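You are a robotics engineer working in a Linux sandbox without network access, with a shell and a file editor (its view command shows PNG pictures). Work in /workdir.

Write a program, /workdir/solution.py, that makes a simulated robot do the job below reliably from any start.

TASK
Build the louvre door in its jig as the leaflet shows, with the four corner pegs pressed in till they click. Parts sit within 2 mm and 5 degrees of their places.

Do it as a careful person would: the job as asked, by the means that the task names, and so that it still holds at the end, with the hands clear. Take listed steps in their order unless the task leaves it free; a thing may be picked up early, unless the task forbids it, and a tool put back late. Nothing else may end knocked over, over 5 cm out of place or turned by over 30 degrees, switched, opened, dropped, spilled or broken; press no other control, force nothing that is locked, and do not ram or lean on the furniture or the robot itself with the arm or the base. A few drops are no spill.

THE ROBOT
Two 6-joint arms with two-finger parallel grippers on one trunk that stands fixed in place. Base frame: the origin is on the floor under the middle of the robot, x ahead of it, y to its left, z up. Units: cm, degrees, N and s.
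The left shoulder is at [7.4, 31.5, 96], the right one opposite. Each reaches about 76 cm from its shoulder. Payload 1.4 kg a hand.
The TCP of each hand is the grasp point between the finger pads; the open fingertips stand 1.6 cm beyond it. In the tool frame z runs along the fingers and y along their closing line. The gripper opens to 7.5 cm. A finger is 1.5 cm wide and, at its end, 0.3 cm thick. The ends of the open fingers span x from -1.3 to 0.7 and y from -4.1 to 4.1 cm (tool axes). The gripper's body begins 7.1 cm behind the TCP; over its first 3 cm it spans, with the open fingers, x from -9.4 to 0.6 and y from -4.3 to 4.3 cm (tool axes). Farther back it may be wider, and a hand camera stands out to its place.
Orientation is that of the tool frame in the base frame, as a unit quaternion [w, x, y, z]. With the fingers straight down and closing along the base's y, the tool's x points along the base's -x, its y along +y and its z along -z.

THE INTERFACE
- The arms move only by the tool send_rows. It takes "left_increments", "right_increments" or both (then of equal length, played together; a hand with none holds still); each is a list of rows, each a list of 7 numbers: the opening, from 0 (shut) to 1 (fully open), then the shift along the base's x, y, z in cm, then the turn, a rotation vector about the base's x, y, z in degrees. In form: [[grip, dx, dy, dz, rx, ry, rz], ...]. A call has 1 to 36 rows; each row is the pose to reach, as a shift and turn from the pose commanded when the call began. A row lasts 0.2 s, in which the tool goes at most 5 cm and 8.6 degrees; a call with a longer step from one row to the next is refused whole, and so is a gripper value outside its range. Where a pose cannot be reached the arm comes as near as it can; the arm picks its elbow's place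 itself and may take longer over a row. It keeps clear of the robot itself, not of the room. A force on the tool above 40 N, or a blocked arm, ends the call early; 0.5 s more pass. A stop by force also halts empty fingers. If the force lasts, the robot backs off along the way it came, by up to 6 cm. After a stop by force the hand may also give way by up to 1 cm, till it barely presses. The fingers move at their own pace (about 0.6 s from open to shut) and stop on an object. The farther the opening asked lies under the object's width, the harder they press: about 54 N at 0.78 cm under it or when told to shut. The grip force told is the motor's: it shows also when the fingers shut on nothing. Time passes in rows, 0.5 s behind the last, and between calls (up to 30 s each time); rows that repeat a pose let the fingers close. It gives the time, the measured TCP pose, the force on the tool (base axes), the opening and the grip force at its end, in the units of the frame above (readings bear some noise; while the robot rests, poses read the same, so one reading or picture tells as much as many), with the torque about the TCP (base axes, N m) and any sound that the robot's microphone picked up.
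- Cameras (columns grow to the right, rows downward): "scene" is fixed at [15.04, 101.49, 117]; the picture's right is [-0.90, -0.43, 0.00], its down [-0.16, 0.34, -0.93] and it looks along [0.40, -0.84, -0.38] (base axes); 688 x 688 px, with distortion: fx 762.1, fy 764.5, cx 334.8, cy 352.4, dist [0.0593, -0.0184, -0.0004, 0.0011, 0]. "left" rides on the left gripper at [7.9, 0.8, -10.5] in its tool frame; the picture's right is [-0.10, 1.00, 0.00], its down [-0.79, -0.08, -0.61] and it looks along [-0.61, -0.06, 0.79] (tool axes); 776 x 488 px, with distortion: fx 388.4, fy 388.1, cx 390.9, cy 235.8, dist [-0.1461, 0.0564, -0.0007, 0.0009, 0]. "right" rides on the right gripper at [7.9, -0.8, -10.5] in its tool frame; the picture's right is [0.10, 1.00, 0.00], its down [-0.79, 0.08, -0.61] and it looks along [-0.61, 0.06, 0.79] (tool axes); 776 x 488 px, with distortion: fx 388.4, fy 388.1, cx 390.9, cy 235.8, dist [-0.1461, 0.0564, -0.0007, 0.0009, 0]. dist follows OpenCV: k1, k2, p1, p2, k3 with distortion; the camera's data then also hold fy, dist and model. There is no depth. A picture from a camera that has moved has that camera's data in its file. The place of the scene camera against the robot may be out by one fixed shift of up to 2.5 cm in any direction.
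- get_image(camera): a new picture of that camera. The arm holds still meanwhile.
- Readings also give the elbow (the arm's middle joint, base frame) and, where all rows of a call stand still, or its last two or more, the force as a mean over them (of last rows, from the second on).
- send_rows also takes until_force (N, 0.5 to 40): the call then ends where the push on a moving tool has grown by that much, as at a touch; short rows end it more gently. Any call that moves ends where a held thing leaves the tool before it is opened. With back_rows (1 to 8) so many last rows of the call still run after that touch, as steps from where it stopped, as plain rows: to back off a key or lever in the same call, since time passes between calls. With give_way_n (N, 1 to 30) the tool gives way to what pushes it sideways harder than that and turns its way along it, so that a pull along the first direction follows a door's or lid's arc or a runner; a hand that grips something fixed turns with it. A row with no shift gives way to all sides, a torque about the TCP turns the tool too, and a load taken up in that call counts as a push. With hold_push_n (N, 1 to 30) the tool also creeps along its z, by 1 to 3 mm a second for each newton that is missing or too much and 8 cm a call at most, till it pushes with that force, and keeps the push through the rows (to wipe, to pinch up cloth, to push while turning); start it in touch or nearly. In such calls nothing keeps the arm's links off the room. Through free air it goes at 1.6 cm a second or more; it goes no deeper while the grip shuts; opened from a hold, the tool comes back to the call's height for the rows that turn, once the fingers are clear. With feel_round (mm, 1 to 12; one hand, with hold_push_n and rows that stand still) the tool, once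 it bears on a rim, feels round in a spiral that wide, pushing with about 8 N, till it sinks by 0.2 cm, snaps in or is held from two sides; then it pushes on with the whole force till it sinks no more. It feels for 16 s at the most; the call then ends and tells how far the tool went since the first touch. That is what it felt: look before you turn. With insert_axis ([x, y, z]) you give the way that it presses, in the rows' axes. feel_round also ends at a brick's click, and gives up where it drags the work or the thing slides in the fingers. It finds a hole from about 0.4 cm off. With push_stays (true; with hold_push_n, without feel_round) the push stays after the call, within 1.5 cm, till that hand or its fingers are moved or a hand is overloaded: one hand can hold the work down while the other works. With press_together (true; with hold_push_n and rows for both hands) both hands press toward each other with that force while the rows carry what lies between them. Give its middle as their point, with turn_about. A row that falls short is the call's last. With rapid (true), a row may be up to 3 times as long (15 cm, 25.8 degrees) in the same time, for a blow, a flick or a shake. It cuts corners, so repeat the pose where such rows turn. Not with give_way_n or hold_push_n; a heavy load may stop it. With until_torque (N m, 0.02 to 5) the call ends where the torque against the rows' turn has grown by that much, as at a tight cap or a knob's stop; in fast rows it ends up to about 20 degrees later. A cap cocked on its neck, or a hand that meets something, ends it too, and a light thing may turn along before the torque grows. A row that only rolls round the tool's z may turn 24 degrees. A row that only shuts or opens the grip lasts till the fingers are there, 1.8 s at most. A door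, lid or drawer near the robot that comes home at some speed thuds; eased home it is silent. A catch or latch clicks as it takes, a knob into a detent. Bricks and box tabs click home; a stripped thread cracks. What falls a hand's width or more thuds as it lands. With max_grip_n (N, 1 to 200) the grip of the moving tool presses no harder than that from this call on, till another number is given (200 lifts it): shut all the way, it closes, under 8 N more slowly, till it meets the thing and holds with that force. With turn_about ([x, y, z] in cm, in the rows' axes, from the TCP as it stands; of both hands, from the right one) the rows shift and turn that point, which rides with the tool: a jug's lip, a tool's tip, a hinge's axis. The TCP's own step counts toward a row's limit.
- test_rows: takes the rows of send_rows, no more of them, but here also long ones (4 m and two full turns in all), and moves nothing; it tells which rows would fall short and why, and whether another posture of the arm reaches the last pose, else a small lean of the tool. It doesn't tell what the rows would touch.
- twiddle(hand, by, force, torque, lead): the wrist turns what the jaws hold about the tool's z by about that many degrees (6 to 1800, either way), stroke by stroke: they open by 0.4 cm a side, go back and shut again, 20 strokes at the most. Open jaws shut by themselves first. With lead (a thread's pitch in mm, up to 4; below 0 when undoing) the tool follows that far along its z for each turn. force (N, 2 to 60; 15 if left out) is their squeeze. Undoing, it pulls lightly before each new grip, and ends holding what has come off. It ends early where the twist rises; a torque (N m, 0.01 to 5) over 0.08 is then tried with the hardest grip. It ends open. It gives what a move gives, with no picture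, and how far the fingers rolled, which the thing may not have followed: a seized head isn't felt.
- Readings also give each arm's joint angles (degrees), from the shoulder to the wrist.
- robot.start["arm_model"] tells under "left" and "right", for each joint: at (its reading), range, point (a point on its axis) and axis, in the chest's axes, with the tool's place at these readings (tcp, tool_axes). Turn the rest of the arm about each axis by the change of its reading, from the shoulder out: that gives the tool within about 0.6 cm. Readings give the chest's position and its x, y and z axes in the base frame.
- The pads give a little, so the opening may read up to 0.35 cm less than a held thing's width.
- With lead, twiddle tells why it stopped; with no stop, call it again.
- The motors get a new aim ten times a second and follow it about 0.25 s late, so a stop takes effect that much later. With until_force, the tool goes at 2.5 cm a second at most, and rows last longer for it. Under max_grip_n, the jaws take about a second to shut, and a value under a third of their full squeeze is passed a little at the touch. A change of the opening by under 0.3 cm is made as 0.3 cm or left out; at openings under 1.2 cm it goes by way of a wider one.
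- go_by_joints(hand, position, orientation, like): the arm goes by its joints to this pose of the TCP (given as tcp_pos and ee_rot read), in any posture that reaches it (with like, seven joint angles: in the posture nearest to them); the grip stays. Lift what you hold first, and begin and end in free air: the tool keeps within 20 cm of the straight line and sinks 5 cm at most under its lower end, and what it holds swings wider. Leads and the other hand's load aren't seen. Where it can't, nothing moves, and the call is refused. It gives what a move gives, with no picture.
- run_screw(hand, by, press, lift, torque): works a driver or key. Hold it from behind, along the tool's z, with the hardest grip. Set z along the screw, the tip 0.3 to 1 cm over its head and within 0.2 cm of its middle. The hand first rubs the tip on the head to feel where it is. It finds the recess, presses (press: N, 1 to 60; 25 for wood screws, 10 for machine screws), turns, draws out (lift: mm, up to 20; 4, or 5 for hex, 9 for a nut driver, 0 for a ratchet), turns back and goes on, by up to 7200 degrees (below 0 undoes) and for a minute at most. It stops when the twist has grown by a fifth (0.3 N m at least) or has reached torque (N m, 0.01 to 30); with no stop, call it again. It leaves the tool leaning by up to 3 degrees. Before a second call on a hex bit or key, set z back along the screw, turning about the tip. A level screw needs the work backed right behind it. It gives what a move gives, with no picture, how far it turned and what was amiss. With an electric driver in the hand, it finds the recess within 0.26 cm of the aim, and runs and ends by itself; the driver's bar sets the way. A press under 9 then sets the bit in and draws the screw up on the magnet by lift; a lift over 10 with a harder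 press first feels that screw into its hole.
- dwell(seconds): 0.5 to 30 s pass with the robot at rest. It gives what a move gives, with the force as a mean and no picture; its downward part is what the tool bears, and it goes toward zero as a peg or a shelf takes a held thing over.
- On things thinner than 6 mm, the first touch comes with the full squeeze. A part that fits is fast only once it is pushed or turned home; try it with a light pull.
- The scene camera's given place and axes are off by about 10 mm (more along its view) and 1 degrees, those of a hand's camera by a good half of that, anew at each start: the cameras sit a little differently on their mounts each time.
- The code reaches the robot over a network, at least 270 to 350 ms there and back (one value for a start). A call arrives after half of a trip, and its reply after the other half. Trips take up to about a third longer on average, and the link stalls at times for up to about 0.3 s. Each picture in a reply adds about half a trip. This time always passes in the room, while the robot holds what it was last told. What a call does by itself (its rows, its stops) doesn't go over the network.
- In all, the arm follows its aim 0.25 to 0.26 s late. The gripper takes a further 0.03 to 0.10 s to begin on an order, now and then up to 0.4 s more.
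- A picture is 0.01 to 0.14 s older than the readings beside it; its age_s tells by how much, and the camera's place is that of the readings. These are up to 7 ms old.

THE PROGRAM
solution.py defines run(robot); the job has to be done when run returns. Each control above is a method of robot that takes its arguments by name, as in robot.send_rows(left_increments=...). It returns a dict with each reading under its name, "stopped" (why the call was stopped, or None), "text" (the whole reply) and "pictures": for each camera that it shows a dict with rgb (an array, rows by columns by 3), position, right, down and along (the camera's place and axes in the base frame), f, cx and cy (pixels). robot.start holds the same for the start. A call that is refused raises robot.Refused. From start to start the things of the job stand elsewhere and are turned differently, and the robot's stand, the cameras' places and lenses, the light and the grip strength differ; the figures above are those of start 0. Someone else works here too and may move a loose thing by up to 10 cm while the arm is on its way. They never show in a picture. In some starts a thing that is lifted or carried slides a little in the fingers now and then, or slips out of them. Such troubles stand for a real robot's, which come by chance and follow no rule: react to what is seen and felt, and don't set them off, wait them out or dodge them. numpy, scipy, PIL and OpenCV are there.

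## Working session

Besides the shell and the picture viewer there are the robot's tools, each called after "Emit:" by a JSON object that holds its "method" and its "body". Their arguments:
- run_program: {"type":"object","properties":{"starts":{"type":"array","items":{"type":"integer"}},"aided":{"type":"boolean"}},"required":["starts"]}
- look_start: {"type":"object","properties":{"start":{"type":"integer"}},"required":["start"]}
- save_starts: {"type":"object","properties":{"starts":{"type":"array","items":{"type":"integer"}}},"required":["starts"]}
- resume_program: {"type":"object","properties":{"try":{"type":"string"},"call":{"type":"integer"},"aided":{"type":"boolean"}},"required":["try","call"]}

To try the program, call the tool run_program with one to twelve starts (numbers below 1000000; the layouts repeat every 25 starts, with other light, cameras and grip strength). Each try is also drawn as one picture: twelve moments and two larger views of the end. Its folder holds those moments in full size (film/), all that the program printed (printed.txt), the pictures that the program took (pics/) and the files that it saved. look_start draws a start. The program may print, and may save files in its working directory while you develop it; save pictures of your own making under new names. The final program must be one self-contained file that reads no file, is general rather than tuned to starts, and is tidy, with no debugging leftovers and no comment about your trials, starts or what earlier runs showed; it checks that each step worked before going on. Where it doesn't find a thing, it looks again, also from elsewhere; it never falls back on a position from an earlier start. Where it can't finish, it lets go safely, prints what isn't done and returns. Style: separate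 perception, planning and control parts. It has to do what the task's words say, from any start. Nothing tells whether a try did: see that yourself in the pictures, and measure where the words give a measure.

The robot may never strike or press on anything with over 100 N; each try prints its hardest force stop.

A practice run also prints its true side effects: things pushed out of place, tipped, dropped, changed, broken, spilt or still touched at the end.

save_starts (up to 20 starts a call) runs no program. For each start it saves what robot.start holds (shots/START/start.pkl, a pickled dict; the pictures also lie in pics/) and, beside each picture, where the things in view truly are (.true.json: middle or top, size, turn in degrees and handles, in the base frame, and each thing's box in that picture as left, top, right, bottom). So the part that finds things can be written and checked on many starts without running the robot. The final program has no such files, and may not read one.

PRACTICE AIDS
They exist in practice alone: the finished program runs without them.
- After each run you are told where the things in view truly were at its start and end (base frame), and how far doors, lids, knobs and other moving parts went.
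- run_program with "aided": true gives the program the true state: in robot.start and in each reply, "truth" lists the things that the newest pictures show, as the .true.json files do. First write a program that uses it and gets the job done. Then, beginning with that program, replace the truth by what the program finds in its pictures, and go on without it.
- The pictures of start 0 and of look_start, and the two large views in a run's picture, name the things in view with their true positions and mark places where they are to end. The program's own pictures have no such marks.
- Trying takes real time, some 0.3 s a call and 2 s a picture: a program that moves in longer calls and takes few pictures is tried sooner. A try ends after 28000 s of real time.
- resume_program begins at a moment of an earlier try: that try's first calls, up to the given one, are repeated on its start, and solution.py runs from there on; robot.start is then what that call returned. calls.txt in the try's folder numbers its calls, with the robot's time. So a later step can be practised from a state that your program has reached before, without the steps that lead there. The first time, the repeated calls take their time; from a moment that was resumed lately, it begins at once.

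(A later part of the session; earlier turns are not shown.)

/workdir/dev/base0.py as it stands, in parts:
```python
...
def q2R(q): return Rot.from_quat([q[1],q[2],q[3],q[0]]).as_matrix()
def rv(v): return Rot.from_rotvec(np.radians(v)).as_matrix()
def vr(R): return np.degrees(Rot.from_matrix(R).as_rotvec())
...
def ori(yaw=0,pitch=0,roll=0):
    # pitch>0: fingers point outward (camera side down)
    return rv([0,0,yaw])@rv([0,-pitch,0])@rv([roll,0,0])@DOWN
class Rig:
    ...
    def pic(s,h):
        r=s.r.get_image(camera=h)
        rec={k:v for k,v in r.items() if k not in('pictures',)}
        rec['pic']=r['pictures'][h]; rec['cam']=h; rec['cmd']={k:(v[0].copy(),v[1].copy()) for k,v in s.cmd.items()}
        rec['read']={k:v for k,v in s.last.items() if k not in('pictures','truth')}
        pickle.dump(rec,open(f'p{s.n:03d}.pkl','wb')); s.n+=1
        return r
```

Emit:
{"method": "run_program", "body": {"starts": [20], "aided": true}}

```text
start 20: the program ran to its end; ended at 65 s after 45 calls; force stops 0; side effects: none; picture: runs/004_start20/film.png
truly, at the start (base frame, cm): louvre jig middle [37.5, 9.0, 75.8], turned -90.0 degrees; left slotted stile middle [37.0, -11.1, 76.3], turned -88.0 degrees; lapped rail middle [37.4, -24.1, 76.3], turned 2.0 degrees; cover strip middle [38.7, 54.8, 76.0], turned -91.0 degrees; right slotted stile middle [37.2, -17.5, 76.3], turned -88.0 degrees; lapped rail middle [37.6, -30.5, 76.3], turned 2.0 degrees; cover strip middle [38.6, 49.0, 76.0], turned -91.0 degrees; louvre slat middle [24.3, 37.4, 76.4], turned -91.0 degrees; louvre slat middle [27.4, 37.3, 76.4], turned -91.0 degrees; louvre slat middle [30.5, 37.3, 76.4], turned -91.0 degrees; louvre slat middle [33.6, 37.2, 76.4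], turned -91.0 degrees; louvre slat middle [36.7, 37.1, 76.4], turned -91.0 degrees; louvre slat middle [39.8, 37.0, 76.4], turned -91.0 degrees; louvre slat middle [42.9, 37.0, 76.4], turned -91.0 degrees; louvre slat middle [46.0, 36.9, 76.4], turned -91.0 degrees; louvre slat middle [49.1, 36.8, 76.4], turned -91.0 degrees
truly, at the end (base frame, cm): louvre jig middle [37.5, 9.0, 75.8], turned -90.0 degrees; left slotted stile middle [37.0, -11.1, 76.3], turned -88.0 degrees; lapped rail middle [37.4, -24.1, 76.3], turned 2.0 degrees; cover strip middle [38.7, 54.8, 76.0], turned -91.0 degrees; right slotted stile middle [37.2, -17.5, 76.3], turned -88.0 degrees; lapped rail middle [37.6, -30.5, 76.3], turned 2.0 degrees; cover strip middle [38.6, 49.0, 76.0], turned -91.0 degrees; louvre slat middle [24.3, 37.4, 76.4], turned -91.0 degrees; louvre slat middle [27.4, 37.3, 76.4], turned -91.0 degrees; louvre slat middle [30.5, 37.3, 76.4], turned -91.0 degrees; louvre slat middle [33.6, 37.2, 76.4], turned -91.0 degrees; louvre slat middle [36.7, 37.1, 76.4], turned -91.0 degrees; louvre slat middle [39.8, 37.0, 76.4], turned -91.0 degrees; louvre slat middle [42.9, 37.0, 76.4], turned -91.0 degrees; louvre slat middle [46.0, 36.9, 76.4], turned -91.0 degrees; louvre slat middle [49.1, 36.8, 76.4], turned -91.0 degrees
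e; it does with the tool turned by [0.0, -30.0, 0.0] degrees about the base axes)', 'left hand would fall short': 'row 2 (row 2: the arm is stretched; short by 2.8 cm and 0.0 degrees; no clear posture reaches the last pose from here; it does with the tool turned by [0.0, -30.0, 0.0] degrees about the base axes)', 'truth': [{'name': 'louvre jig', 'centre': [37.5, 9.0, 75.8], 'size': [26.6, 32.2, 3.6], 'yaw': -90.0, 'tilt': 0, 'foot_top_z': [74.0, 77.6]}, {'name': 'left slotted stile', 'centre': [37.0, -11.1, 76.3], 'size': [3.6, 29.0, 2.8], 'yaw': -88.0, 'tilt': 0, 'foot_top_z': [74.9, 77.7]}, {'name': 'lapped rail', 'centre': [37.4, -24.1, 76.3], 'size': [23.0, 3.6, 2.8], 'yaw': 2.0, 'tilt': 0, 'foot_top_z': [74.9, 77.7]}, {'name': 'cover strip', 'centre': [38.7, 54.8, 76.0], 'size': [3.4, 21.6, 1.9], 'yaw': -91.0, 'tilt': 0, 'foot_top_z': [75.1, 77.0]}, {'name': 'right slotted stile', 'centre': [37.2, -17.5, 76.3], 'size': [3.6, 29.0, 2.8], 'yaw': -88.0, 'tilt': 0, 'foot_top_z': [74.9, 77.7]}, {'name': 'lapped rail', 'centre': [37.6, -30.5, 76.3], 'size': [23.0, 3.6, 2.8], 'yaw': 2.0, 'tilt': 0, 'foot_top_z': [74.9, 77.7]}, {'name': 'cover strip', 'centre': [38.6, 49.0, 76.0], 'size': [3.4, 21.6, 1.9], 'yaw': -91.0, 'tilt': 0, 'foot_top_z': [75.1, 77.0]}, {'name': 'louvre slat', 'centre': [24.3, 37.4, 76.4], 'size': [17.3, 0.6, 2.6], 'yaw': -91.0, 'tilt': 0, 'foot_top_z': [75.1, 77.7]}, {'name': 'louvre slat', 'centre': [27.4, 37.3, 76.4], 'size': [17.3, 0.6, 2.6], 'yaw': -91.0, 'tilt': 0, 'foot_top_z': [75.1, 77.7]}, {'name': 'louvre slat', 'centre': [30.5, 37.3, 76.4], 'size': [17.3, 0.6, 2.6], 'yaw': -91.0, 'tilt': 0, 'foot_top_z': [75.1, 77.7]}, {'name': 'louvre slat', 'centre': [33.6, 37.2, 76.4], 'size': [17.3, 0.6, 2.6], 'yaw': -91.0, 'tilt': 0, 'foot_top_z': [75.1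, 77.7]}, {'name': 'louvre slat', 'centre': [36.7, 37.1, 76.4], 'size': [17.3, 0.6, 2.6], 'yaw': -91.0, 'tilt': 0, 'foot_top_z': [75.1, 77.7]}, {'name': 'louvre slat', 'centre': [39.8, 37.0, 76.4], 'size': [17.3, 0.6, 2.6], 'yaw': -91.0, 'tilt': 0, 'foot_top_z': [75.1, 77.7]}, {'name': 'louvre slat', 'centre': [42.9, 37.0, 76.4], 'size': [17.3, 0.6, 2.6], 'yaw': -91.0, 'tilt': 0, 'foot_top_z': [75.1, 77.7]}, {'name': 'louvre slat', 'centre': [46.0, 36.9, 76.4], 'size': [17.3, 0.6, 2.6], 'yaw': -91.0, 'tilt': 0, 'foot_top_z': [75.1, 77.7]}, {'name': 'louvre slat', 'centre': [49.1, 36.8, 76.4], 'size': [17.3, 0.6, 2.6], 'yaw': -91.0, 'tilt': 0, 'foot_top_z': [75.1, 77.7]}], 'pictures': {}}
```

```bash
cd /workdir; ls runs/004_start20 runs/004_start20/pics | head -60; cut -c1-900 runs/004_start20/printed.txt | head -90; head -c 1200 runs/004_start20/calls.txt
```

```text
runs/004_start20:
calls.txt
film
film.png
p000.pkl
p001.pkl
p002.pkl
p003.pkl
p004.pkl
p005.pkl
p006.pkl
p007.pkl
p008.pkl
p009.pkl
p010.pkl
p011.pkl
p012.pkl
p013.pkl
p014.pkl
p015.pkl
p016.pkl
p017.pkl
p018.pkl
p019.pkl
p020.pkl
p021.pkl
pics
printed.txt
solution.py

runs/004_start20/pics:
000_left.json
000_left.png
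000_right.json
000_right.png
000_scene.json
000_scene.png
002_left.json
002_left.png
004_left.json
004_left.png
007_right.json
007_right.png
009_right.json
009_right.png
011_right.json
011_right.png
014_right.json
014_right.png
016_right.json
016_right.png
019_right.json
019_right.png
022_right.json
022_right.png
024_right.json
024_right.png
027_right.json
027_right.png
029_right.json
['Refused', 'start']
dict_keys(['stopped', 'text', 'time', 'left_tcp_pos', 'left_ee_rot', 'left_contact_force', 'left_torque', 'left_gripper_width', 'left_grasp_force', 'left_joint angles', 'left_elbow', 'right_tcp_pos', 'right_ee_rot', 'right_contact_force', 'right_torque', 'right_gripper_width', 'right_grasp_force', 'right_joint angles', 'right_elbow', "left joints allow a turn about the tool's z of", 'chest position', 'chest axes', 'truth', 'pictures']) time: 1.4
left_tcp_pos: [30.07, 35.85, 96.88]
left_ee_rot: [-0.085, -0.003, 0.996, -0.003]
left_contact_force: [-2.4, -1.1, -1.7]
left_torque: [0.0, -0.03, 0.01]
left_gripper_width: 7.5
left_grasp_force: 0.1
left_joint angles: [-10.8, 12.8, 0.0, 95.4, 81.5, 91.5, -10.3]
left_elbow: [13.7, 31.48, 121.71]
right_tcp_pos: [29.59, -40.39, 96.26]
right_ee_rot: [-0.005, 0.0, 1.0, -0.007]
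right_contact_force: [-0.5, -0.5, 0.8]
right_torque: [0.03, -0.02, -0.02]
right_gripper_width: 7.5
right_grasp_force: 0.1
right_joint angles: [-19.8, 6.1, 0.0, 102.2, 71.9, 91.0, -19.8]
right_elbow: [10.49, -31.62, 122.2]
left joints allow a turn about the tool's z of: [110.0, -130.0]
chest position: [-0.03, -0.01, 96.02]
chest axes: [[1.0, 0.0, 0.0], [0.0, 1.0, 0.0], [0.0, 0.0, 1.0]] [] 0.706240177154541
dict_keys(['stopped', 'text', 'taken', 'truth', 'pictures']) taken 0.7723438739776611
[{'name': 'louvre jig', 'centre': [37.5, 9.0, 75.8], 'size': [26.6, 32.2, 3.6], 'yaw': -90.0, 'tilt': 0, 'foot_top_z': [74.0, 77.6]}, {'name': 'left slotted stile', 'centre': [37.0, -11.1, 76.3], 'size': [3.6, 29.0, 2.8], 'yaw': -88.0, 'tilt': 0, 'foot_top_z': [74.9, 77.7]}, {'name': 'lapped rail', 'centre': [37.4, -24.1, 76.3], 'size': [23.0, 3.6, 2.8], 'yaw': 2.0, 'tilt': 0, 'foot_top_z': [74.9, 77.7]}, {'name': 'cover strip', 'centre': [38.7, 54.8, 76.0], 'size': [3.4, 21.6, 1.9], 'yaw': -91.0, 'tilt': 0, 'foot_top_z': [75.1, 77.0]}, {'name': 'right slotted stile', 'centre': [37.2, -17.5, 76.3], 'size': [3.6, 29.0, 2.8], 'yaw': -88.0, 'tilt': 0, 'foot_top_z': [74.9, 77.7]}, {'name': 'lapped rail', 'centre': [37.6, -30.5, 76.3], 'size': [23.0, 3.6, 2.8], 'yaw': 2.0, 'tilt': 0, 'foot_top_z': [74.9, 77.7]}, {'name': 'cover strip', 'centre': [38.6, 49.0, 76.0], 'size': [3.4, 21.6, 1.9], '
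left [35 50 97] err [-2.58 -7.5  -0.3 ] [ 0.19 -5.86 -0.27] [-19.7, 25.5, 0.0, 80.2, 87.5, 94.9, -19.3] [-3.4, -1.0, -1.6] None 3.3
time: 3.3
left_tcp_pos: [32.42, 42.5, 96.7]
left_ee_rot: [-0.123, 0.002, 0.992, 0.002]
left_contact_force: [-3.4, -1.0, -1.6]
left_torque: [0.02, -0.02, 0.07]
left_gripper_width: 7.5
left_grasp_force: 0.1
left_joint angles: [-19.7, 25.5, 0.0, 80.2, 87.5, 94.9, -19.3]
left_elbow: [18.6, 34.49, 119.81]
left hand out of reach, approached as far as the arm can: row 3 (row 3: joint 4 at its end (1 is at the shoulder); short by 2.0 cm and 2.0 degrees)
right_tcp_pos: [29.6, -40.38, 96.26]
right_ee_rot: [-0.005, 0.0, 1.0, -0.007]
right_contact_force: [0.4, 0.1, -0.4]
right_torque: [-0.02, -0.02, 0.02]
right_gripper_width: 7.5
right_grasp_force: 0.0
right_joint angles: [-19.8, 6.1, 0.0, 102.2, 71.9, 91.0, -19.8]
right_elbow: [10.49, -31.62, 122.2]
left joints allow a turn about the tool's z of: [100.0, -140.0]
chest position: [-0.03, -0.01, 96.02]
chest axes: [[1.0, 0.0, 0.0], [0.0, 1.0, 0.0], [0.0, 0.0, 1.0]]
1 []
right [ 36 -14  95] err [-1.2  -5.45 -0.04] [-0.23 -4.71  0.04] [15.8, 31.1, 0.0, 76.4, 87.3, 86.1, 15.3] [-4.6, -1.0, -0.6] None 6.5
time: 6.5
left_tcp_pos: [32.41, 42.51, 96.71]
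left_ee_rot: [-0.122, 0.001, 0.993, 0.002]
left_contact_force: [-0.2, -0.2, -1.1]
left_torque: [-0.01, -0.02, 0.04]
left_gripper_width: 7.5
left_grasp_force: 0.0
left_joint angles: [-19.8, 25.5, 0.0, 80.2, 87.5, 94.9, -19.3]
left_elbow: [18.6, 34.49, 119.81]
right_tcp_pos: [34.8, -19.45, 94.96]
right_ee_rot: [-0.133, 0.0, 0.991, -0.002]
right_contact_force: [-4.6, -1.0, -0.6]
right_torque: [-0.02, -0.05, 0.01]
right_gripper_width: 7.5
right_grasp_force: 0.1
right_joint angles: [15.8, 31.1, 0.0, 76.4, 87.3, 86.1, 15.3]
right_elbow: [21.0, -25.7, 118.62]
right hand out of reach, approached as far as the arm can: row 9 (row 9: joint 4 at its end (1 is at the shoulder); short by 2.7 cm and 2.0 degrees)
right joints allow a turn about the tool's z of: [100.0, -140.0]
chest position: [-0.03, -0.01, 96.02]
chest axes: [[1.0, 0.0, 0.0], [0.0, 1.0, 0.0], [0.0, 0.0, 1.0]]
2 []
right [ 36 -14  84] err [-1.26 -5.16  0.08] [ 0.23 -3.93 -0.02] [17.2, 29.1, 0.0, 102.0, 54.7, 88.0, 17.1] [-0.4, 0.4, -0.6] None 8.7
3 []
right [ 28 -15  82] err [-1.34 -5.24  0.17] [ 0.34 -3.55  0.  ] [21.9, 8.1, 0.0, 134.2, 34.3, 91.1, 21.9] [2.3, 1.0, -0.8] None 10.8
4 []
right [ 36.  -15.   80.5] err [-1.51 -5.16 -0.06] [ 0.34 -4.7  -0.11] [17.2, 23.4, 0.0, 118.2, 33.9, 91.1, 17.3] [-2.4, -0.3, 0.3] None 12.7
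5 []
right [ 36 -19  83] err [-1.22 -5.08 -0.05] [ 4.13 -0.41 -0.08] [17.6, 15.4, 0.0, 122.6, 40.3, 86.2, -72.2] [1.2, 1.1, -0.3] None 16.7
6 []
right [ 36 -12  81] err [-1.21 -5.31  0.32] [ 4.24 -0.38 -0.15] [19.0, 16.4, 0.0, 125.8, 29.0, 67.3, -69.2] [-0.8, -1.3, 0.4] None 18.6
7 []
right [ 36 -12  81] err [-1.46 -5.23  0.11] [-3.47 -2.3  -0.27] [29.2, 19.8, 0.0, 121.4, 38.2, 114.2, 89.4] [-0.5, -2.0, 0.1] None 24.4
8 []
right [ 36 -26  83] err [-1.28 -5.22  0.01] [-0.11 -4.59 -0.11] [-2.2, 17.9, 0.0, 119.1, 38.5, 89.9, -2.1] [-2.1, -0.2, 0.7] None 27.4
9 []
right [ 36 -36  83] err [-1.33 -5.37  0.13] [-0.34 -4.47 -0.34] [-19.6, 21.4, 0.0, 113.8, 40.4, 88.8, -19.3] [-1.3, 1.2, -1.1] None 29.5
10 []
right [ 36 -40  95] err [-1.46 -4.85 -0.24] [-0.19 -5.07  0.27] [-21.8, 33.3, 0.0, 73.2, 87.3, 95.7, -21.3] [-3.9, 1.4, -2.3] None 31.9
time: 31.9
left_tcp_pos: [32.42, 42.54, 96.72]
left_ee_rot: [-0.122, 0.001, 0.993, 0.002]
left_contact_force: [-0.2, 0.1, -1.0]
1 1.4 s send_rows
2 1.7 s get_image
3 3.3 s send_rows
4 3.7 s get_image
5 6.5 s send_rows
6 6.9 s get_image
7 8.7 s send_rows
8 9.1 s get_image
9 10.8 s send_rows
10 11.1 s get_image
11 12.7 s send_rows
12 13.1 s get_image
13 16.7 s send_rows
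14 17.0 s get_image
15 18.6 s send_rows
16 19.0 s get_image
17 24.4 s send_rows
18 24.7 s get_image
19 27.4 s send_rows
20 27.8 s get_image
21 29.5 s send_rows
22 29.9 s get_image
23 31.9 s send_rows
24 32.2 s get_image
25 35.5 s send_rows
26 35.8 s get_image
27 38.3 s send_rows
28 38.6 s get_image
29 41.2 s send_rows
30 41.7 s get_image
31 44.4 s send_rows
32 44.8 s get_image
33 47.4 s send_rows
34 47.8 s get_image
35 51.4 s send_rows
36 51.8 s get_image
37 55.4 s send_rows
38 55.7 s get_image
39 57.8 s send_rows
40 58.1 s get_image
41 61.6 s send_rows
42 61.9 s get_image
43 63.5 s send_rows
44 63.8 s get_image
45 64.4 s test_rows
```

```bash
cd /workdir; grep -E '^(left|right) \[|^[0-9]+ \[' runs/004_start20/printed.txt | tail -22 | cut -c1-200; tail -1 runs/004_start20/printed.txt | cut -c1-500
cat > dev/mont.py <<'E'
import sys,pickle,cv2,numpy as np
def mont(ims,cols,out,scale=1):
    h=max(i.shape[0] for i in ims); w=max(i.shape[1] for i in ims)
    rows=(len(ims)+cols-1)//cols
    W=np.zeros((h*rows,w*cols,3),np.uint8)
    for k,i in enumerate(ims): W[h*(k//cols):h*(k//cols)+i.shape[0],w*(k%cols):w*(k%cols)+i.shape[1]]=i
    if scale!=1: W=cv2.resize(W,None,fx=scale,fy=scale,interpolation=cv2.INTER_AREA if scale<1 else cv2.INTER_CUBIC)
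    cv2.imwrite(out,W[...,::-1])
if __name__=='__main__':
    d=sys.argv[1]; ims=[]
    for k in sys.argv[4:]:
        im=pickle.load(open(f'{d}/p{int(k):03d}.pkl','rb'))['pic']['rgb'].copy()
        cv2.putText(im,k,(5,20),0,0.7,(255,0,255),2); ims.append(im)
    mont(ims,int(sys.argv[2]),'/workdir/pics/m.png',float(sys.argv[3]))
E
python3 dev/mont.py runs/004_start20 2 1 4 5 6 7 8 9
```

```text
right [ 36 -40  95] err [-1.46 -4.85 -0.24] [-0.19 -5.07  0.27] [-21.8, 33.3, 0.0, 73.2, 87.3, 95.7, -21.3] [-3.9, 1.4, -2.3] None 31.9
11 []
left [34  9 97] err [-2.44  3.49 -0.43] [-0.11 -6.33  0.02] [27.4, 28.0, 0.0, 76.6, 87.6, 83.7, 26.7] [1.6, -0.8, 0.7] None 35.5
12 []
left [27 19 82] err [-2.57  3.3  -0.39] [-0.46 -5.96  0.  ] [19.9, 1.2, 0.0, 143.2, 29.9, 91.7, 19.8] [2.0, -1.2, -0.7] None 38.3
13 []
left [27 19 81] err [-2.58  3.31 -0.39] [-4.29 -3.98  0.2 ] [18.3, -13.6, 0.0, 160.8, 9.5, 78.6, -24.1] [1.1, -1.5, -1.1] None 41.2
14 []
left [48 19 82] err [-2.62  3.14 -0.39] [-4.21 -4.46 -0.12] [13.3, 39.2, 0.0, 89.0, 46.5, 86.9, -31.7] [-4.8, 1.6, 0.3] None 44.4
15 []
left [34 36 83] err [-2.35  3.24 -0.47] [-0.23 -5.73 -0.57] [-18.1, 14.6, 0.0, 124.7, 35.4, 88.0, -18.5] [1.9, 0.0, -0.1] None 47.4
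16 []
left [36 40 81] err [-2.67  3.27 -0.38] [-5.78  0.48  1.75] [-26.3, 21.4, 0.0, 120.1, 45.7, 75.9, -115.3] [-0.8, -2.1, -0.9] None 51.4
17 []
left [34 50 82] err [-2.45  3.25 -0.37] [-0.11 -5.96 -0.34] [-39.5, 28.3, 0.0, 107.2, 40.0, 86.1, -39.7] [-1.5, -1.8, 0.3] None 55.4
18 []
left [34 50 97] err [-2.59  3.2  -0.68] [-0.46 -5.73  0.  ] [-39.7, 19.5, 0.0, 84.8, 71.7, 86.0, -39.5] [1.0, 0.7, -0.3] None 57.8
19 []
left [42 16 97] err [-2.78  3.51 -0.41] [ 0.11 -5.65  0.02] [19.3, 3.4, 0.0, 105.2, 47.0, 98.3, 17.5] [-2.4, 1.9, -1.0] None 61.6
20 []
left [44  9 92] err [-2.35  3.33 -0.32] [-0.18 -5.9  -0.19] [33.3, 4.7, 0.0, 123.2, 11.1, 112.9, 24.4] [-0.6, 1.3, 0.3] None 63.5
21 []
{'stopped': None, 'text': 'left hand would fall short: row 2 (row 2: the arm is stretched; short by 2.8 cm and 0.0 degrees; no clear posture reaches the last pose from here; it does with the tool turned by [0.0, -30.0, 0.0] degrees about the base axes)', 'left hand would fall short': 'row 2 (row 2: the arm is stretched; short by 2.8 cm and 0.0 degrees; no clear posture reaches the last pose from here; it does with the tool turned by [0.0, -30.0, 0.0] degrees about the base axes)', 'truth': [{'na
```

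View /workdir/pics/m.png

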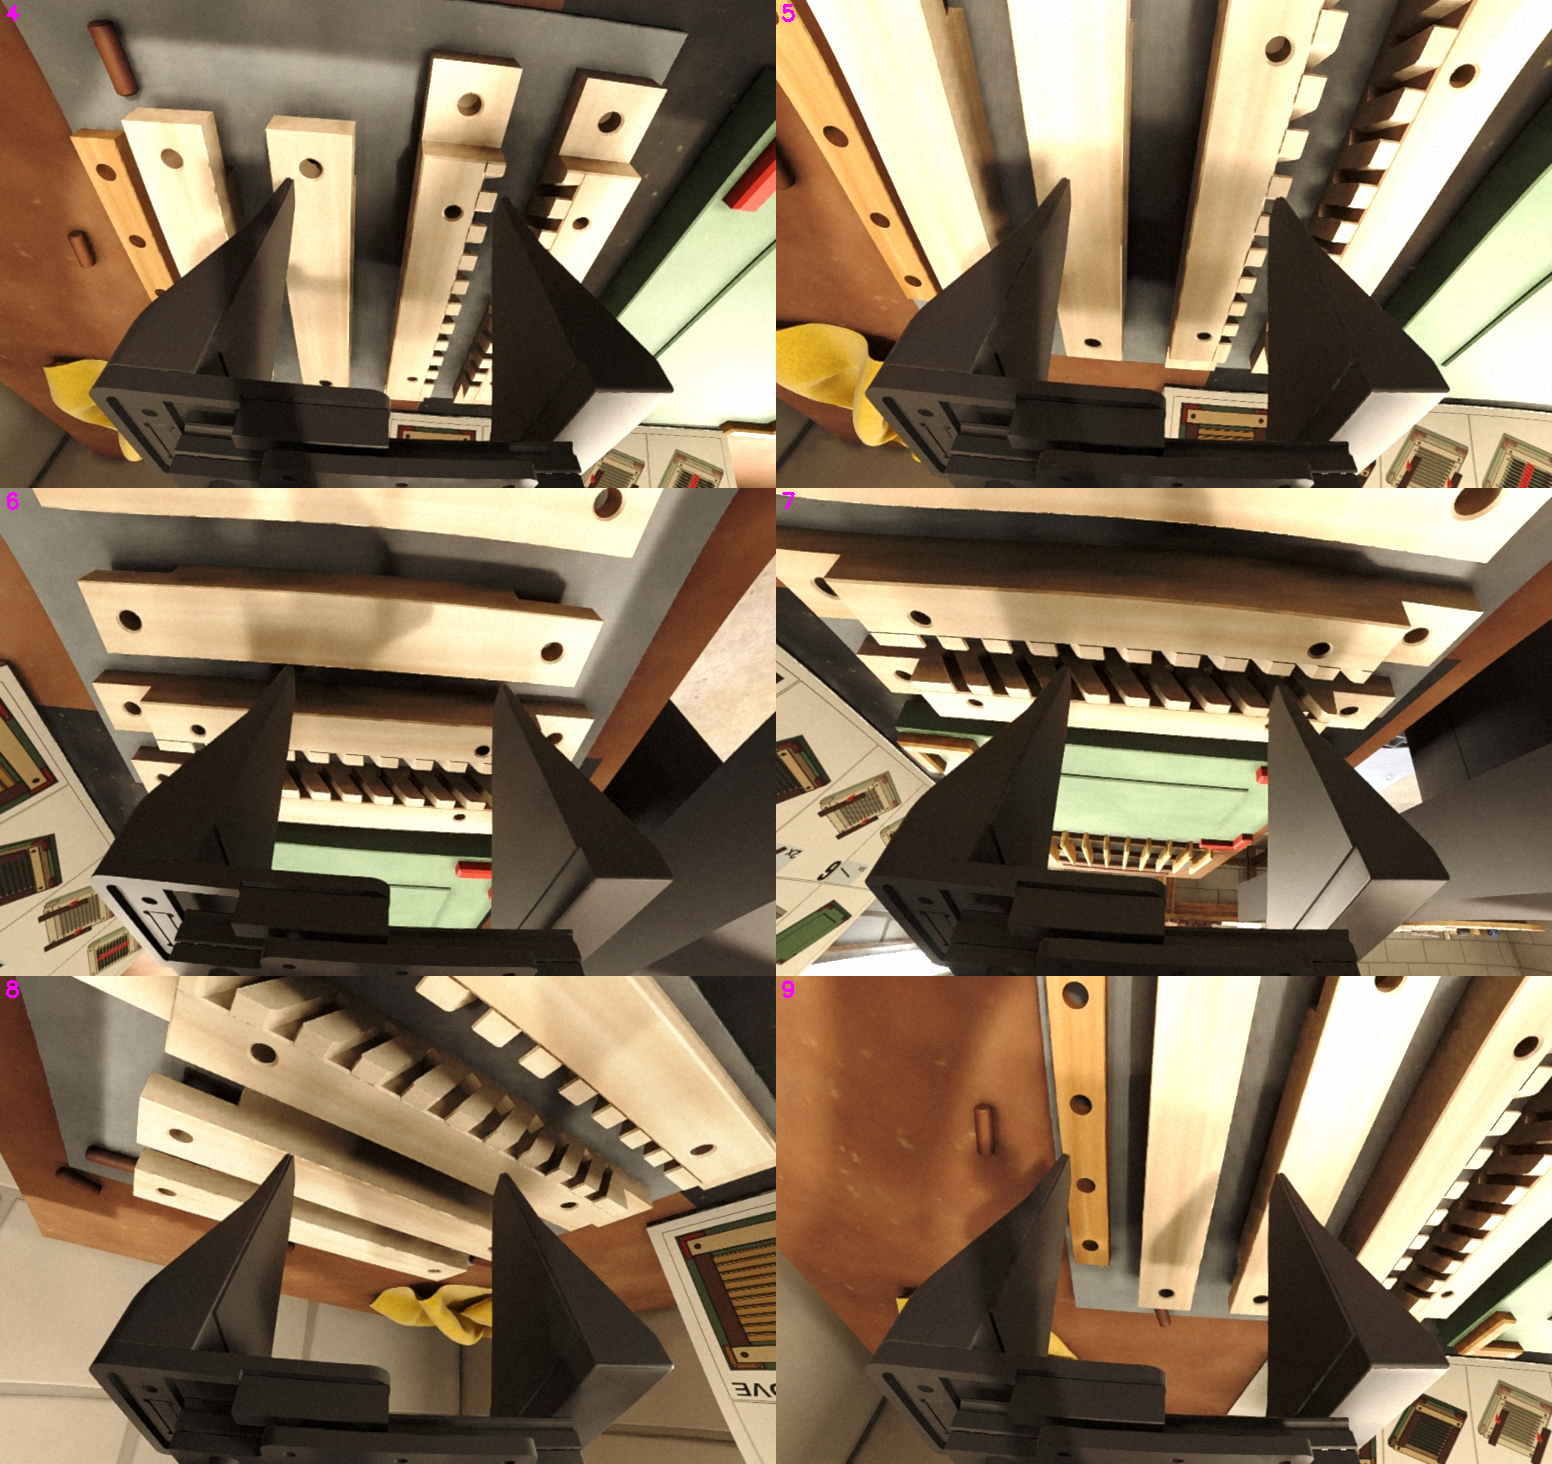

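```bash
cd /workdir; python3 dev/mont.py runs/004_start20 2 1 12 13 15 16 17 18
```

```text
(no output)
```

View /workdir/pics/m.png

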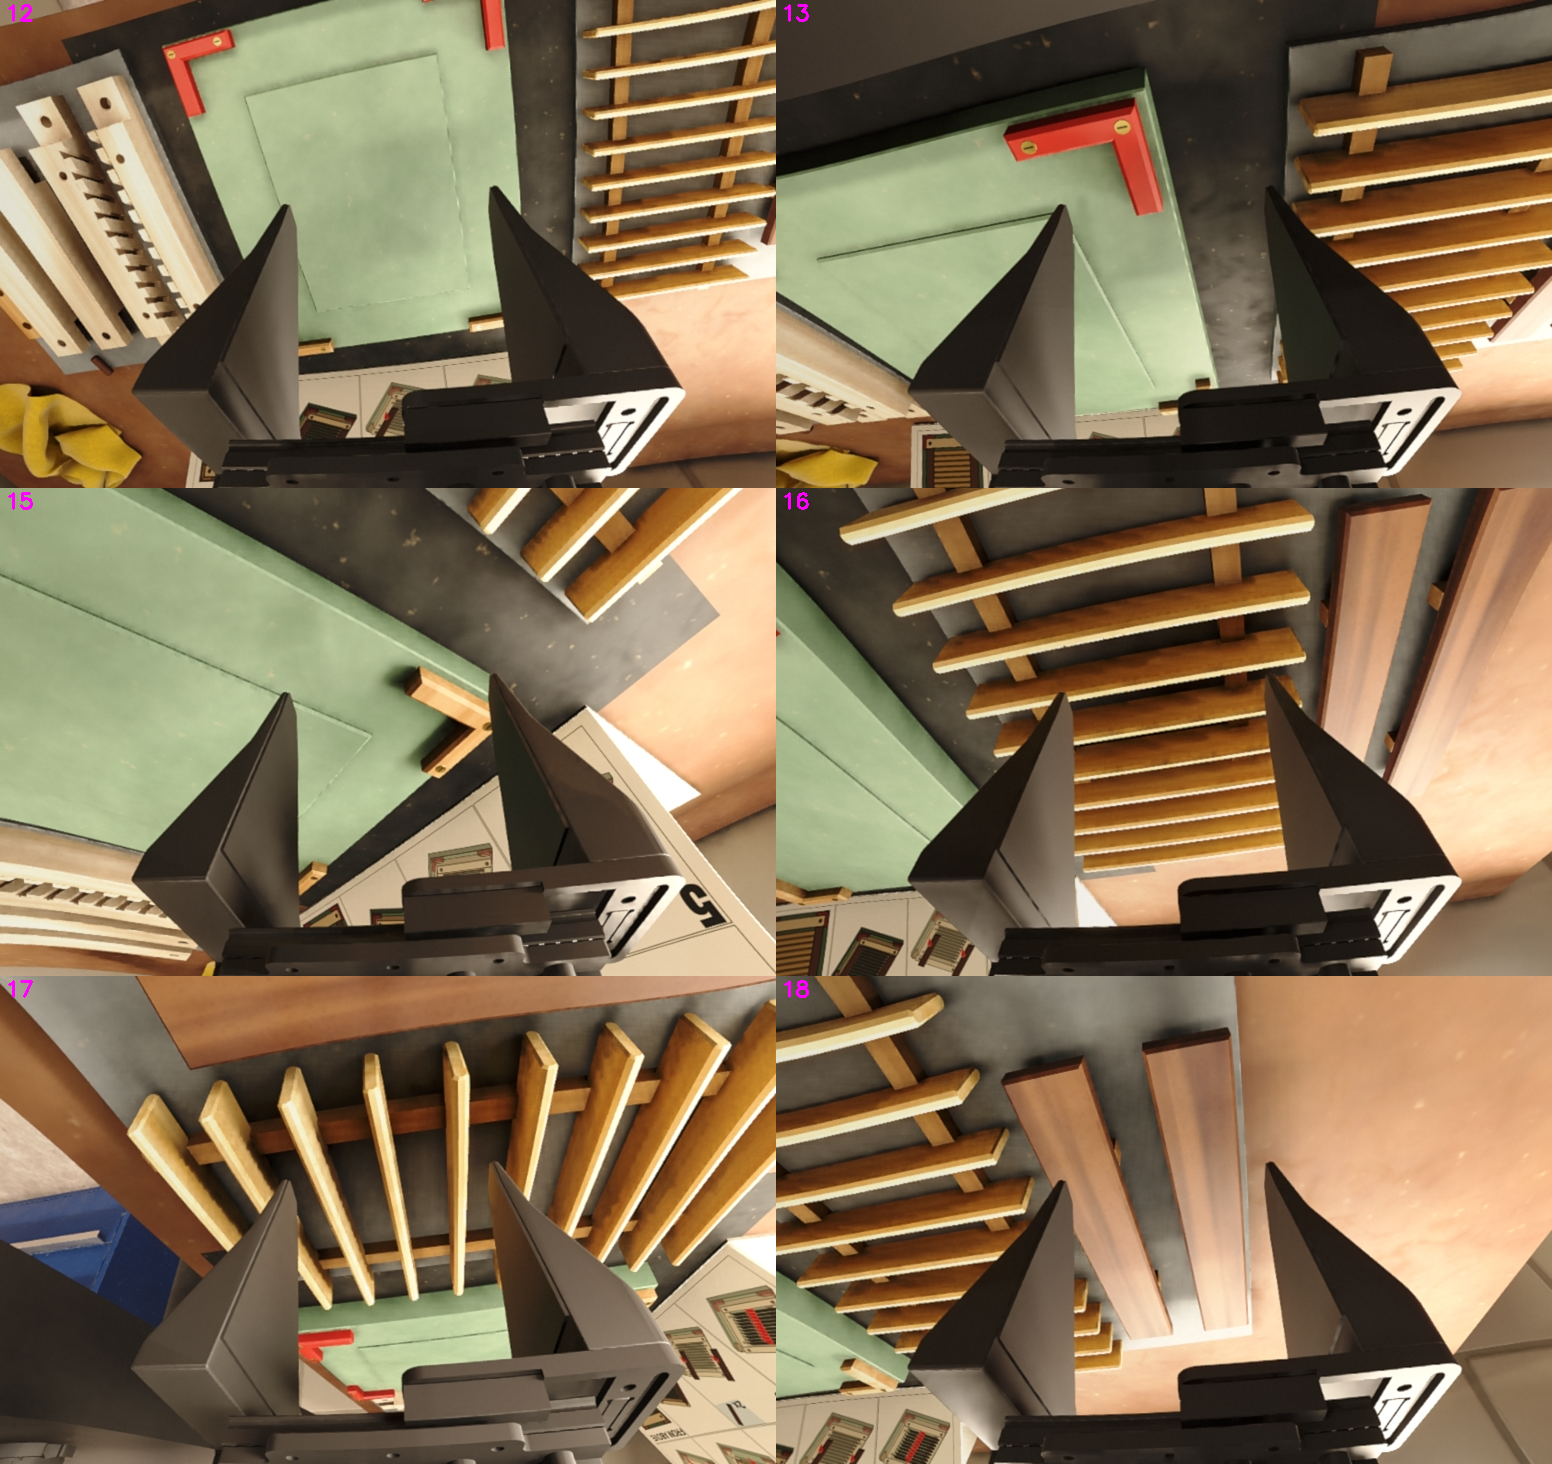

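```bash
cd /workdir; python3 - <<'E'
import pickle,cv2,numpy as np,sys
sys.path.insert(0,'dev')
from mont import mont
ims=[pickle.load(open(f'runs/004_start20/p{k:03d}.pkl','rb'))['pic']['rgb'][::-1,::-1] for k in (20,21)]
mont(ims,1,'pics/m.png',1.6)
E
```

```text
(no output)
```

View /workdir/pics/m.png

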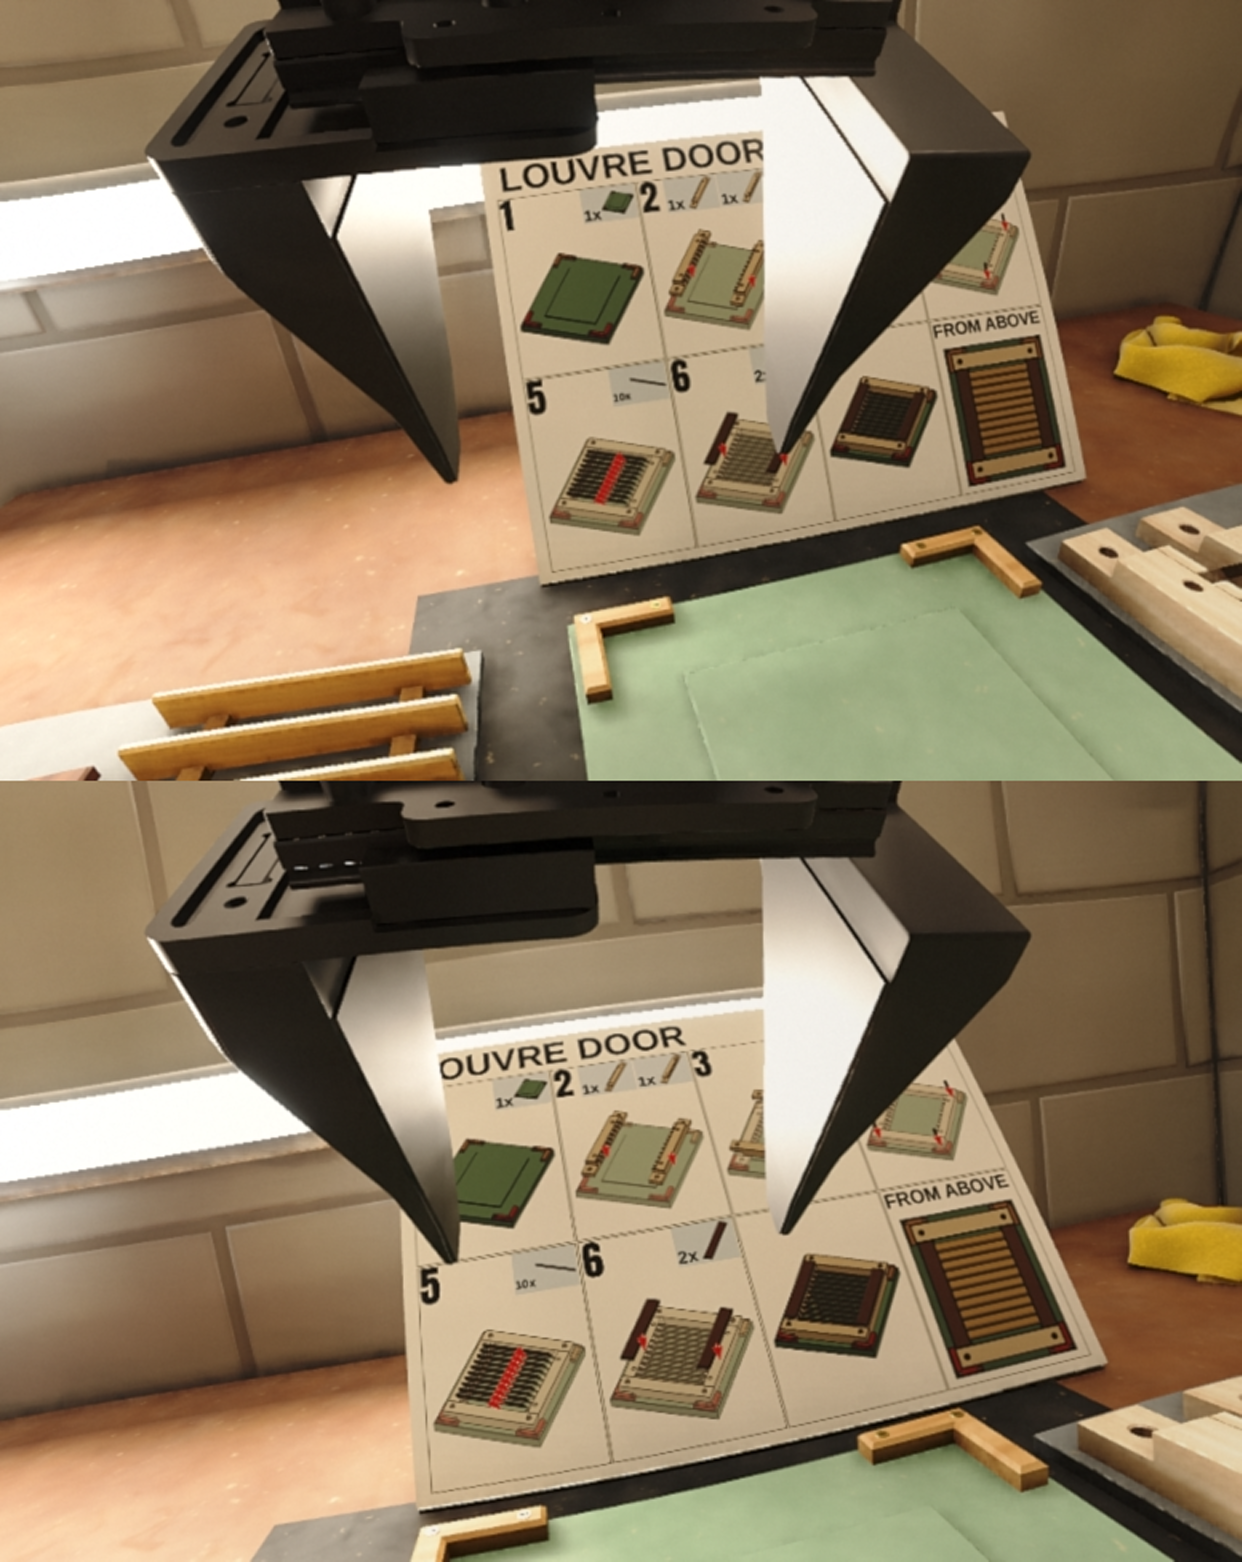

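```bash
cd /workdir; cat > dev/kin0.py <<'E'
import numpy as np,pickle,glob,sys
sys.path.insert(0,'/workdir/dev')
from base0 import *
from scipy.optimize import least_squares
def Ry(a): return rv([0,a,0])
def fk(q,side,P):
    b,l1,l2,off,l3,l4,tx,zs,ty=P
    Rz=rv([0,0,-side*q[0]])
    p=np.array([b,0,zs])+Ry(q[1])@[0,0,l1]+Ry(q[1]+q[2]-off)@[0,0,l2]
    R=Ry(q[1]+q[2]+q[3]); p=p+R@[0,0,l3]
    R=R@rv([-side*(q[4]-90),0,0])@rv([0,0,-side*q[5]])
    p=p+R@[tx,ty,l4]
    return np.array([6,30*side,96.])+Rz@p,Rz@R
data=[]
for f in glob.glob('shots/*/start.pkl'):
    d=pickle.load(open(f,'rb'))
    for h,s in(('left',1),('right',-1)):
        m=d['arm_model'][h]; q=np.array(m['at'])[[0,1,3,4,5,6]]
        data.append((q,s,np.array(m['tcp'])+[0,0,96],np.array(m['tool_axes']).T))
n0=len(data)
for f in glob.glob('runs/004_start20/p*.pkl'):
    d=pickle.load(open(f,'rb')); h=d['cam']; d=d['read']
    data.append((np.array(d[h+'_joint angles'])[[0,1,3,4,5,6]],1 if h=='left' else -1,np.array(d[h+'_tcp_pos']),q2R(d[h+'_ee_rot'])))
def res(P):
    return np.concatenate([np.r_[fk(q,s,P)[0]-p,vr(fk(q,s,P)[1]@R.T)*.3] for q,s,p,R in data])
r=least_squares(res,[2,26.4,25.2,13.77,7.4,16.6,4.5,0,0]); print(r.x.round(3))
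e=r.fun.reshape(-1,6); print(np.abs(e[:n0]).max(0).round(3),np.abs(e[n0:]).max(0).round(3))
print(d['chest position'])
E
python3 dev/kin0.py
```

```text
[ 1.9870e+00  2.6392e+01  2.5233e+01  1.3762e+01  7.4030e+00  1.6597e+01
  4.3940e+00 -2.1000e-02  4.0000e-03]
[0.007 0.011 0.009 0.003 0.004 0.003] [0.045 0.049 0.04  0.036 0.03  0.039]
[-0.03, -0.01, 96.02]
```

```bash
cd /workdir; cat >> dev/base0.py <<'E'
SIDE={'left':1,'right':-1}
LO=np.array([-148,-88,2,-88,2,-118.]); HI=np.array([173,118,175,88,178,118.])
def Ry(a): return rv([0,a,0])
def fk(q,h):
    s=SIDE[h]; Rz=rv([0,0,-s*q[0]])
    p=np.array([2.,0,0])+Ry(q[1])@[0,0,26.4]+Ry(q[1]+q[2]-13.76)@[0,0,25.225]
    R=Ry(q[1]+q[2]+q[3]); p=p+R@[0,0,7.4]
    R=R@rv([-s*(q[4]-90),0,0])@rv([0,0,-s*q[5]])
    p=p+R@[4.4,0,16.6]
    return np.array([6,30*s,96.])+Rz@p,Rz@R
def ik(p,R,h):
    s=SIDE[h]; w=np.asarray(p)-R@[4.4,0,16.6]-[6,30*s,96.]
    phi=np.degrees(np.arctan2(w[1],w[0])); M=rv([0,0,-phi])@R
    th=np.degrees(np.arctan2(M[0,2],M[2,2]))%360; al=-np.degrees(np.arcsin(M[1,2])); be=np.degrees(np.arctan2(M[1,0],M[1,1]))
    r=np.hypot(w[0],w[1])-2-7.4*np.sin(np.radians(th)); z=w[2]-7.4*np.cos(np.radians(th))
    c=(r*r+z*z-26.4**2-25.225**2)/(2*26.4*25.225)
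    if abs(c)>1: return None
    e=np.arccos(c); q1=np.degrees(np.arctan2(r,z)-np.arctan2(25.225*np.sin(e),26.4+25.225*c)); q2=np.degrees(e)+13.76
    return np.array([-s*phi,q1,q2,th-q1-q2,90-s*al,-s*be])
def ok(p,R,h,m=4):
    q=ik(p,R,h)
    return q is not None and np.all(q>LO+m) and np.all(q<HI-m) and q[2]>30
def jq(r,h): return np.array(r[h+'_joint angles'])[[0,1,3,4,5,6]]
E
cat dev/base0.py > solution.py; cat >> solution.py <<'E'
def run(robot):
    g=Rig(robot); rng=np.random.default_rng(0); log=[]
    def jmove(h,q,hold=0,sub=None):
        p0,R0=g.cmd[h]; q0=ik(p0,R0,h)
        n=int(max(1,np.ceil(np.abs(q-q0).max()/4)))
        n=sub or n
        rows=[]
        for k in range(1,n+1):
            p,R=fk(q0+(q-q0)*k/n,h); rows.append([g.grip[h],*(p-p0),*vr(R@R0.T)])
        rows+=[rows[-1]]*hold
        g.last=r=robot.send_rows(**{h+'_increments':[[float(x) for x in w] for w in rows]}); g.cmd[h]=[p,R]
        if 'reach' in r['text'] or r['stopped']: print(r['text'])
        log.append((h,q.copy(),{k:v for k,v in r.items() if k not in('truth','pictures')}))
        return r
    J=np.array([37.5,9,77])
    for h in('left','right'):
        n=0
        while n<26:
            R=ori(rng.uniform(-110,110),rng.uniform(-20,35),rng.uniform(-20,20))
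            cam=R@[7.9,0,-10.5]; al=R@[-.52,0,.85]
            p=J+rng.uniform(-3,3,3)*[1,1,0]-al*rng.uniform(24,34)-cam
            if p[2]<85 or p[2]>98 or p[0]>46 or p[0]<22 or not ok(p,R,h,6): continue
            if h=='left' and p[1]<2: continue
            if (p+R@[0,0,-20])[0]<18: continue
            q=ik(p,R,h)
            if np.abs(q-ik(*g.cmd[h],h)).max()>130: continue
            jmove(h,q,1); g.pic(h); n+=1
        q=ik([38,9,86],ori(-30*SIDE[h],5),h)
        jmove(h,q,1); g.pic(h)
        for k in range(14):
            q=q+(0.15 if k<7 else -0.15); jmove(h,q); g.pic(h)
        for k in range(16):
            q=q+rng.choice([-1,1],6)*rng.choice([.3,.6,1,2],6); jmove(h,q,k%2*2); g.pic(h)
        for k in range(3): jmove(h,q)
        jmove(h,ik([28,40*SIDE[h],96],ori(),h))
    pickle.dump(log,open('log.pkl','wb'))
E
```

```text
(no output)
```

Emit:
{"method": "run_program", "body": {"starts": [20]}}

```text
start 20: the program crashed; ended at 312 s after 170 calls; force stops 0; side effects: none; picture: runs/005_start20/film.png
truly, at the start (base frame, cm): louvre jig middle [37.5, 9.0, 75.8], turned -90.0 degrees; left slotted stile middle [37.0, -11.1, 76.3], turned -88.0 degrees; lapped rail middle [37.4, -24.1, 76.3], turned 2.0 degrees; cover strip middle [38.7, 54.8, 76.0], turned -91.0 degrees; right slotted stile middle [37.2, -17.5, 76.3], turned -88.0 degrees; lapped rail middle [37.6, -30.5, 76.3], turned 2.0 degrees; cover strip middle [38.6, 49.0, 76.0], turned -91.0 degrees; louvre slat middle [24.3, 37.4, 76.4], turned -91.0 degrees; louvre slat middle [27.4, 37.3, 76.4], turned -91.0 degrees; louvre slat middle [30.5, 37.3, 76.4], turned -91.0 degrees; louvre slat middle [33.6, 37.2, 76.4], turned -91.0 degrees; louvre slat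 middle [36.7, 37.1, 76.4], turned -91.0 degrees; louvre slat middle [39.8, 37.0, 76.4], turned -91.0 degrees; louvre slat middle [42.9, 37.0, 76.4], turned -91.0 degrees; louvre slat middle [46.0, 36.9, 76.4], turned -91.0 degrees; louvre slat middle [49.1, 36.8, 76.4], turned -91.0 degrees
truly, at the end (base frame, cm): louvre jig middle [37.5, 9.0, 75.8], turned -90.0 degrees; left slotted stile middle [37.0, -11.1, 76.3], turned -88.0 degrees; lapped rail middle [37.4, -24.1, 76.3], turned 2.0 degrees; cover strip middle [38.7, 54.8, 76.0], turned -91.0 degrees; right slotted stile middle [37.2, -17.5, 76.3], turned -88.0 degrees; lapped rail middle [37.6, -30.5, 76.3], turned 2.0 degrees; cover strip middle [38.6, 49.0, 76.0], turned -91.0 degrees; louvre slat middle [24.3, 37.4, 76.4], turned -91.0 degrees; louvre slat middle [27.4, 37.3, 76.4], turned -91.0 degrees; louvre slat middle [30.5, 37.3, 76.4], turned -91.0 degrees; louvre slat middle [33.6, 37.2, 76.4], turned -91.0 degrees; louvre slat middle [36.7, 37.1, 76.4], turned -91.0 degrees; louvre slat middle [39.8, 37.0, 76.4], turned -91.0 degrees; louvre slat middle [42.9, 37.0, 76.4], turned -91.0 degrees; louvre slat middle [46.0, 36.9, 76.4], turned -91.0 degrees; louvre slat middle [49.1, 36.8, 76.4], turned -91.0 degrees
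Traceback (most recent call last):
  File "solution.py", line 85, in run
    jmove(h,q,1); g.pic(h)
    ~~~~~^^^^^^^
  File "solution.py", line 61, in jmove
    n=int(max(1,np.ceil(np.abs(q-q0).max()/4)))
                               ~^~~
TypeError: unsupported operand type(s) for -: 'NoneType' and 'float'
```

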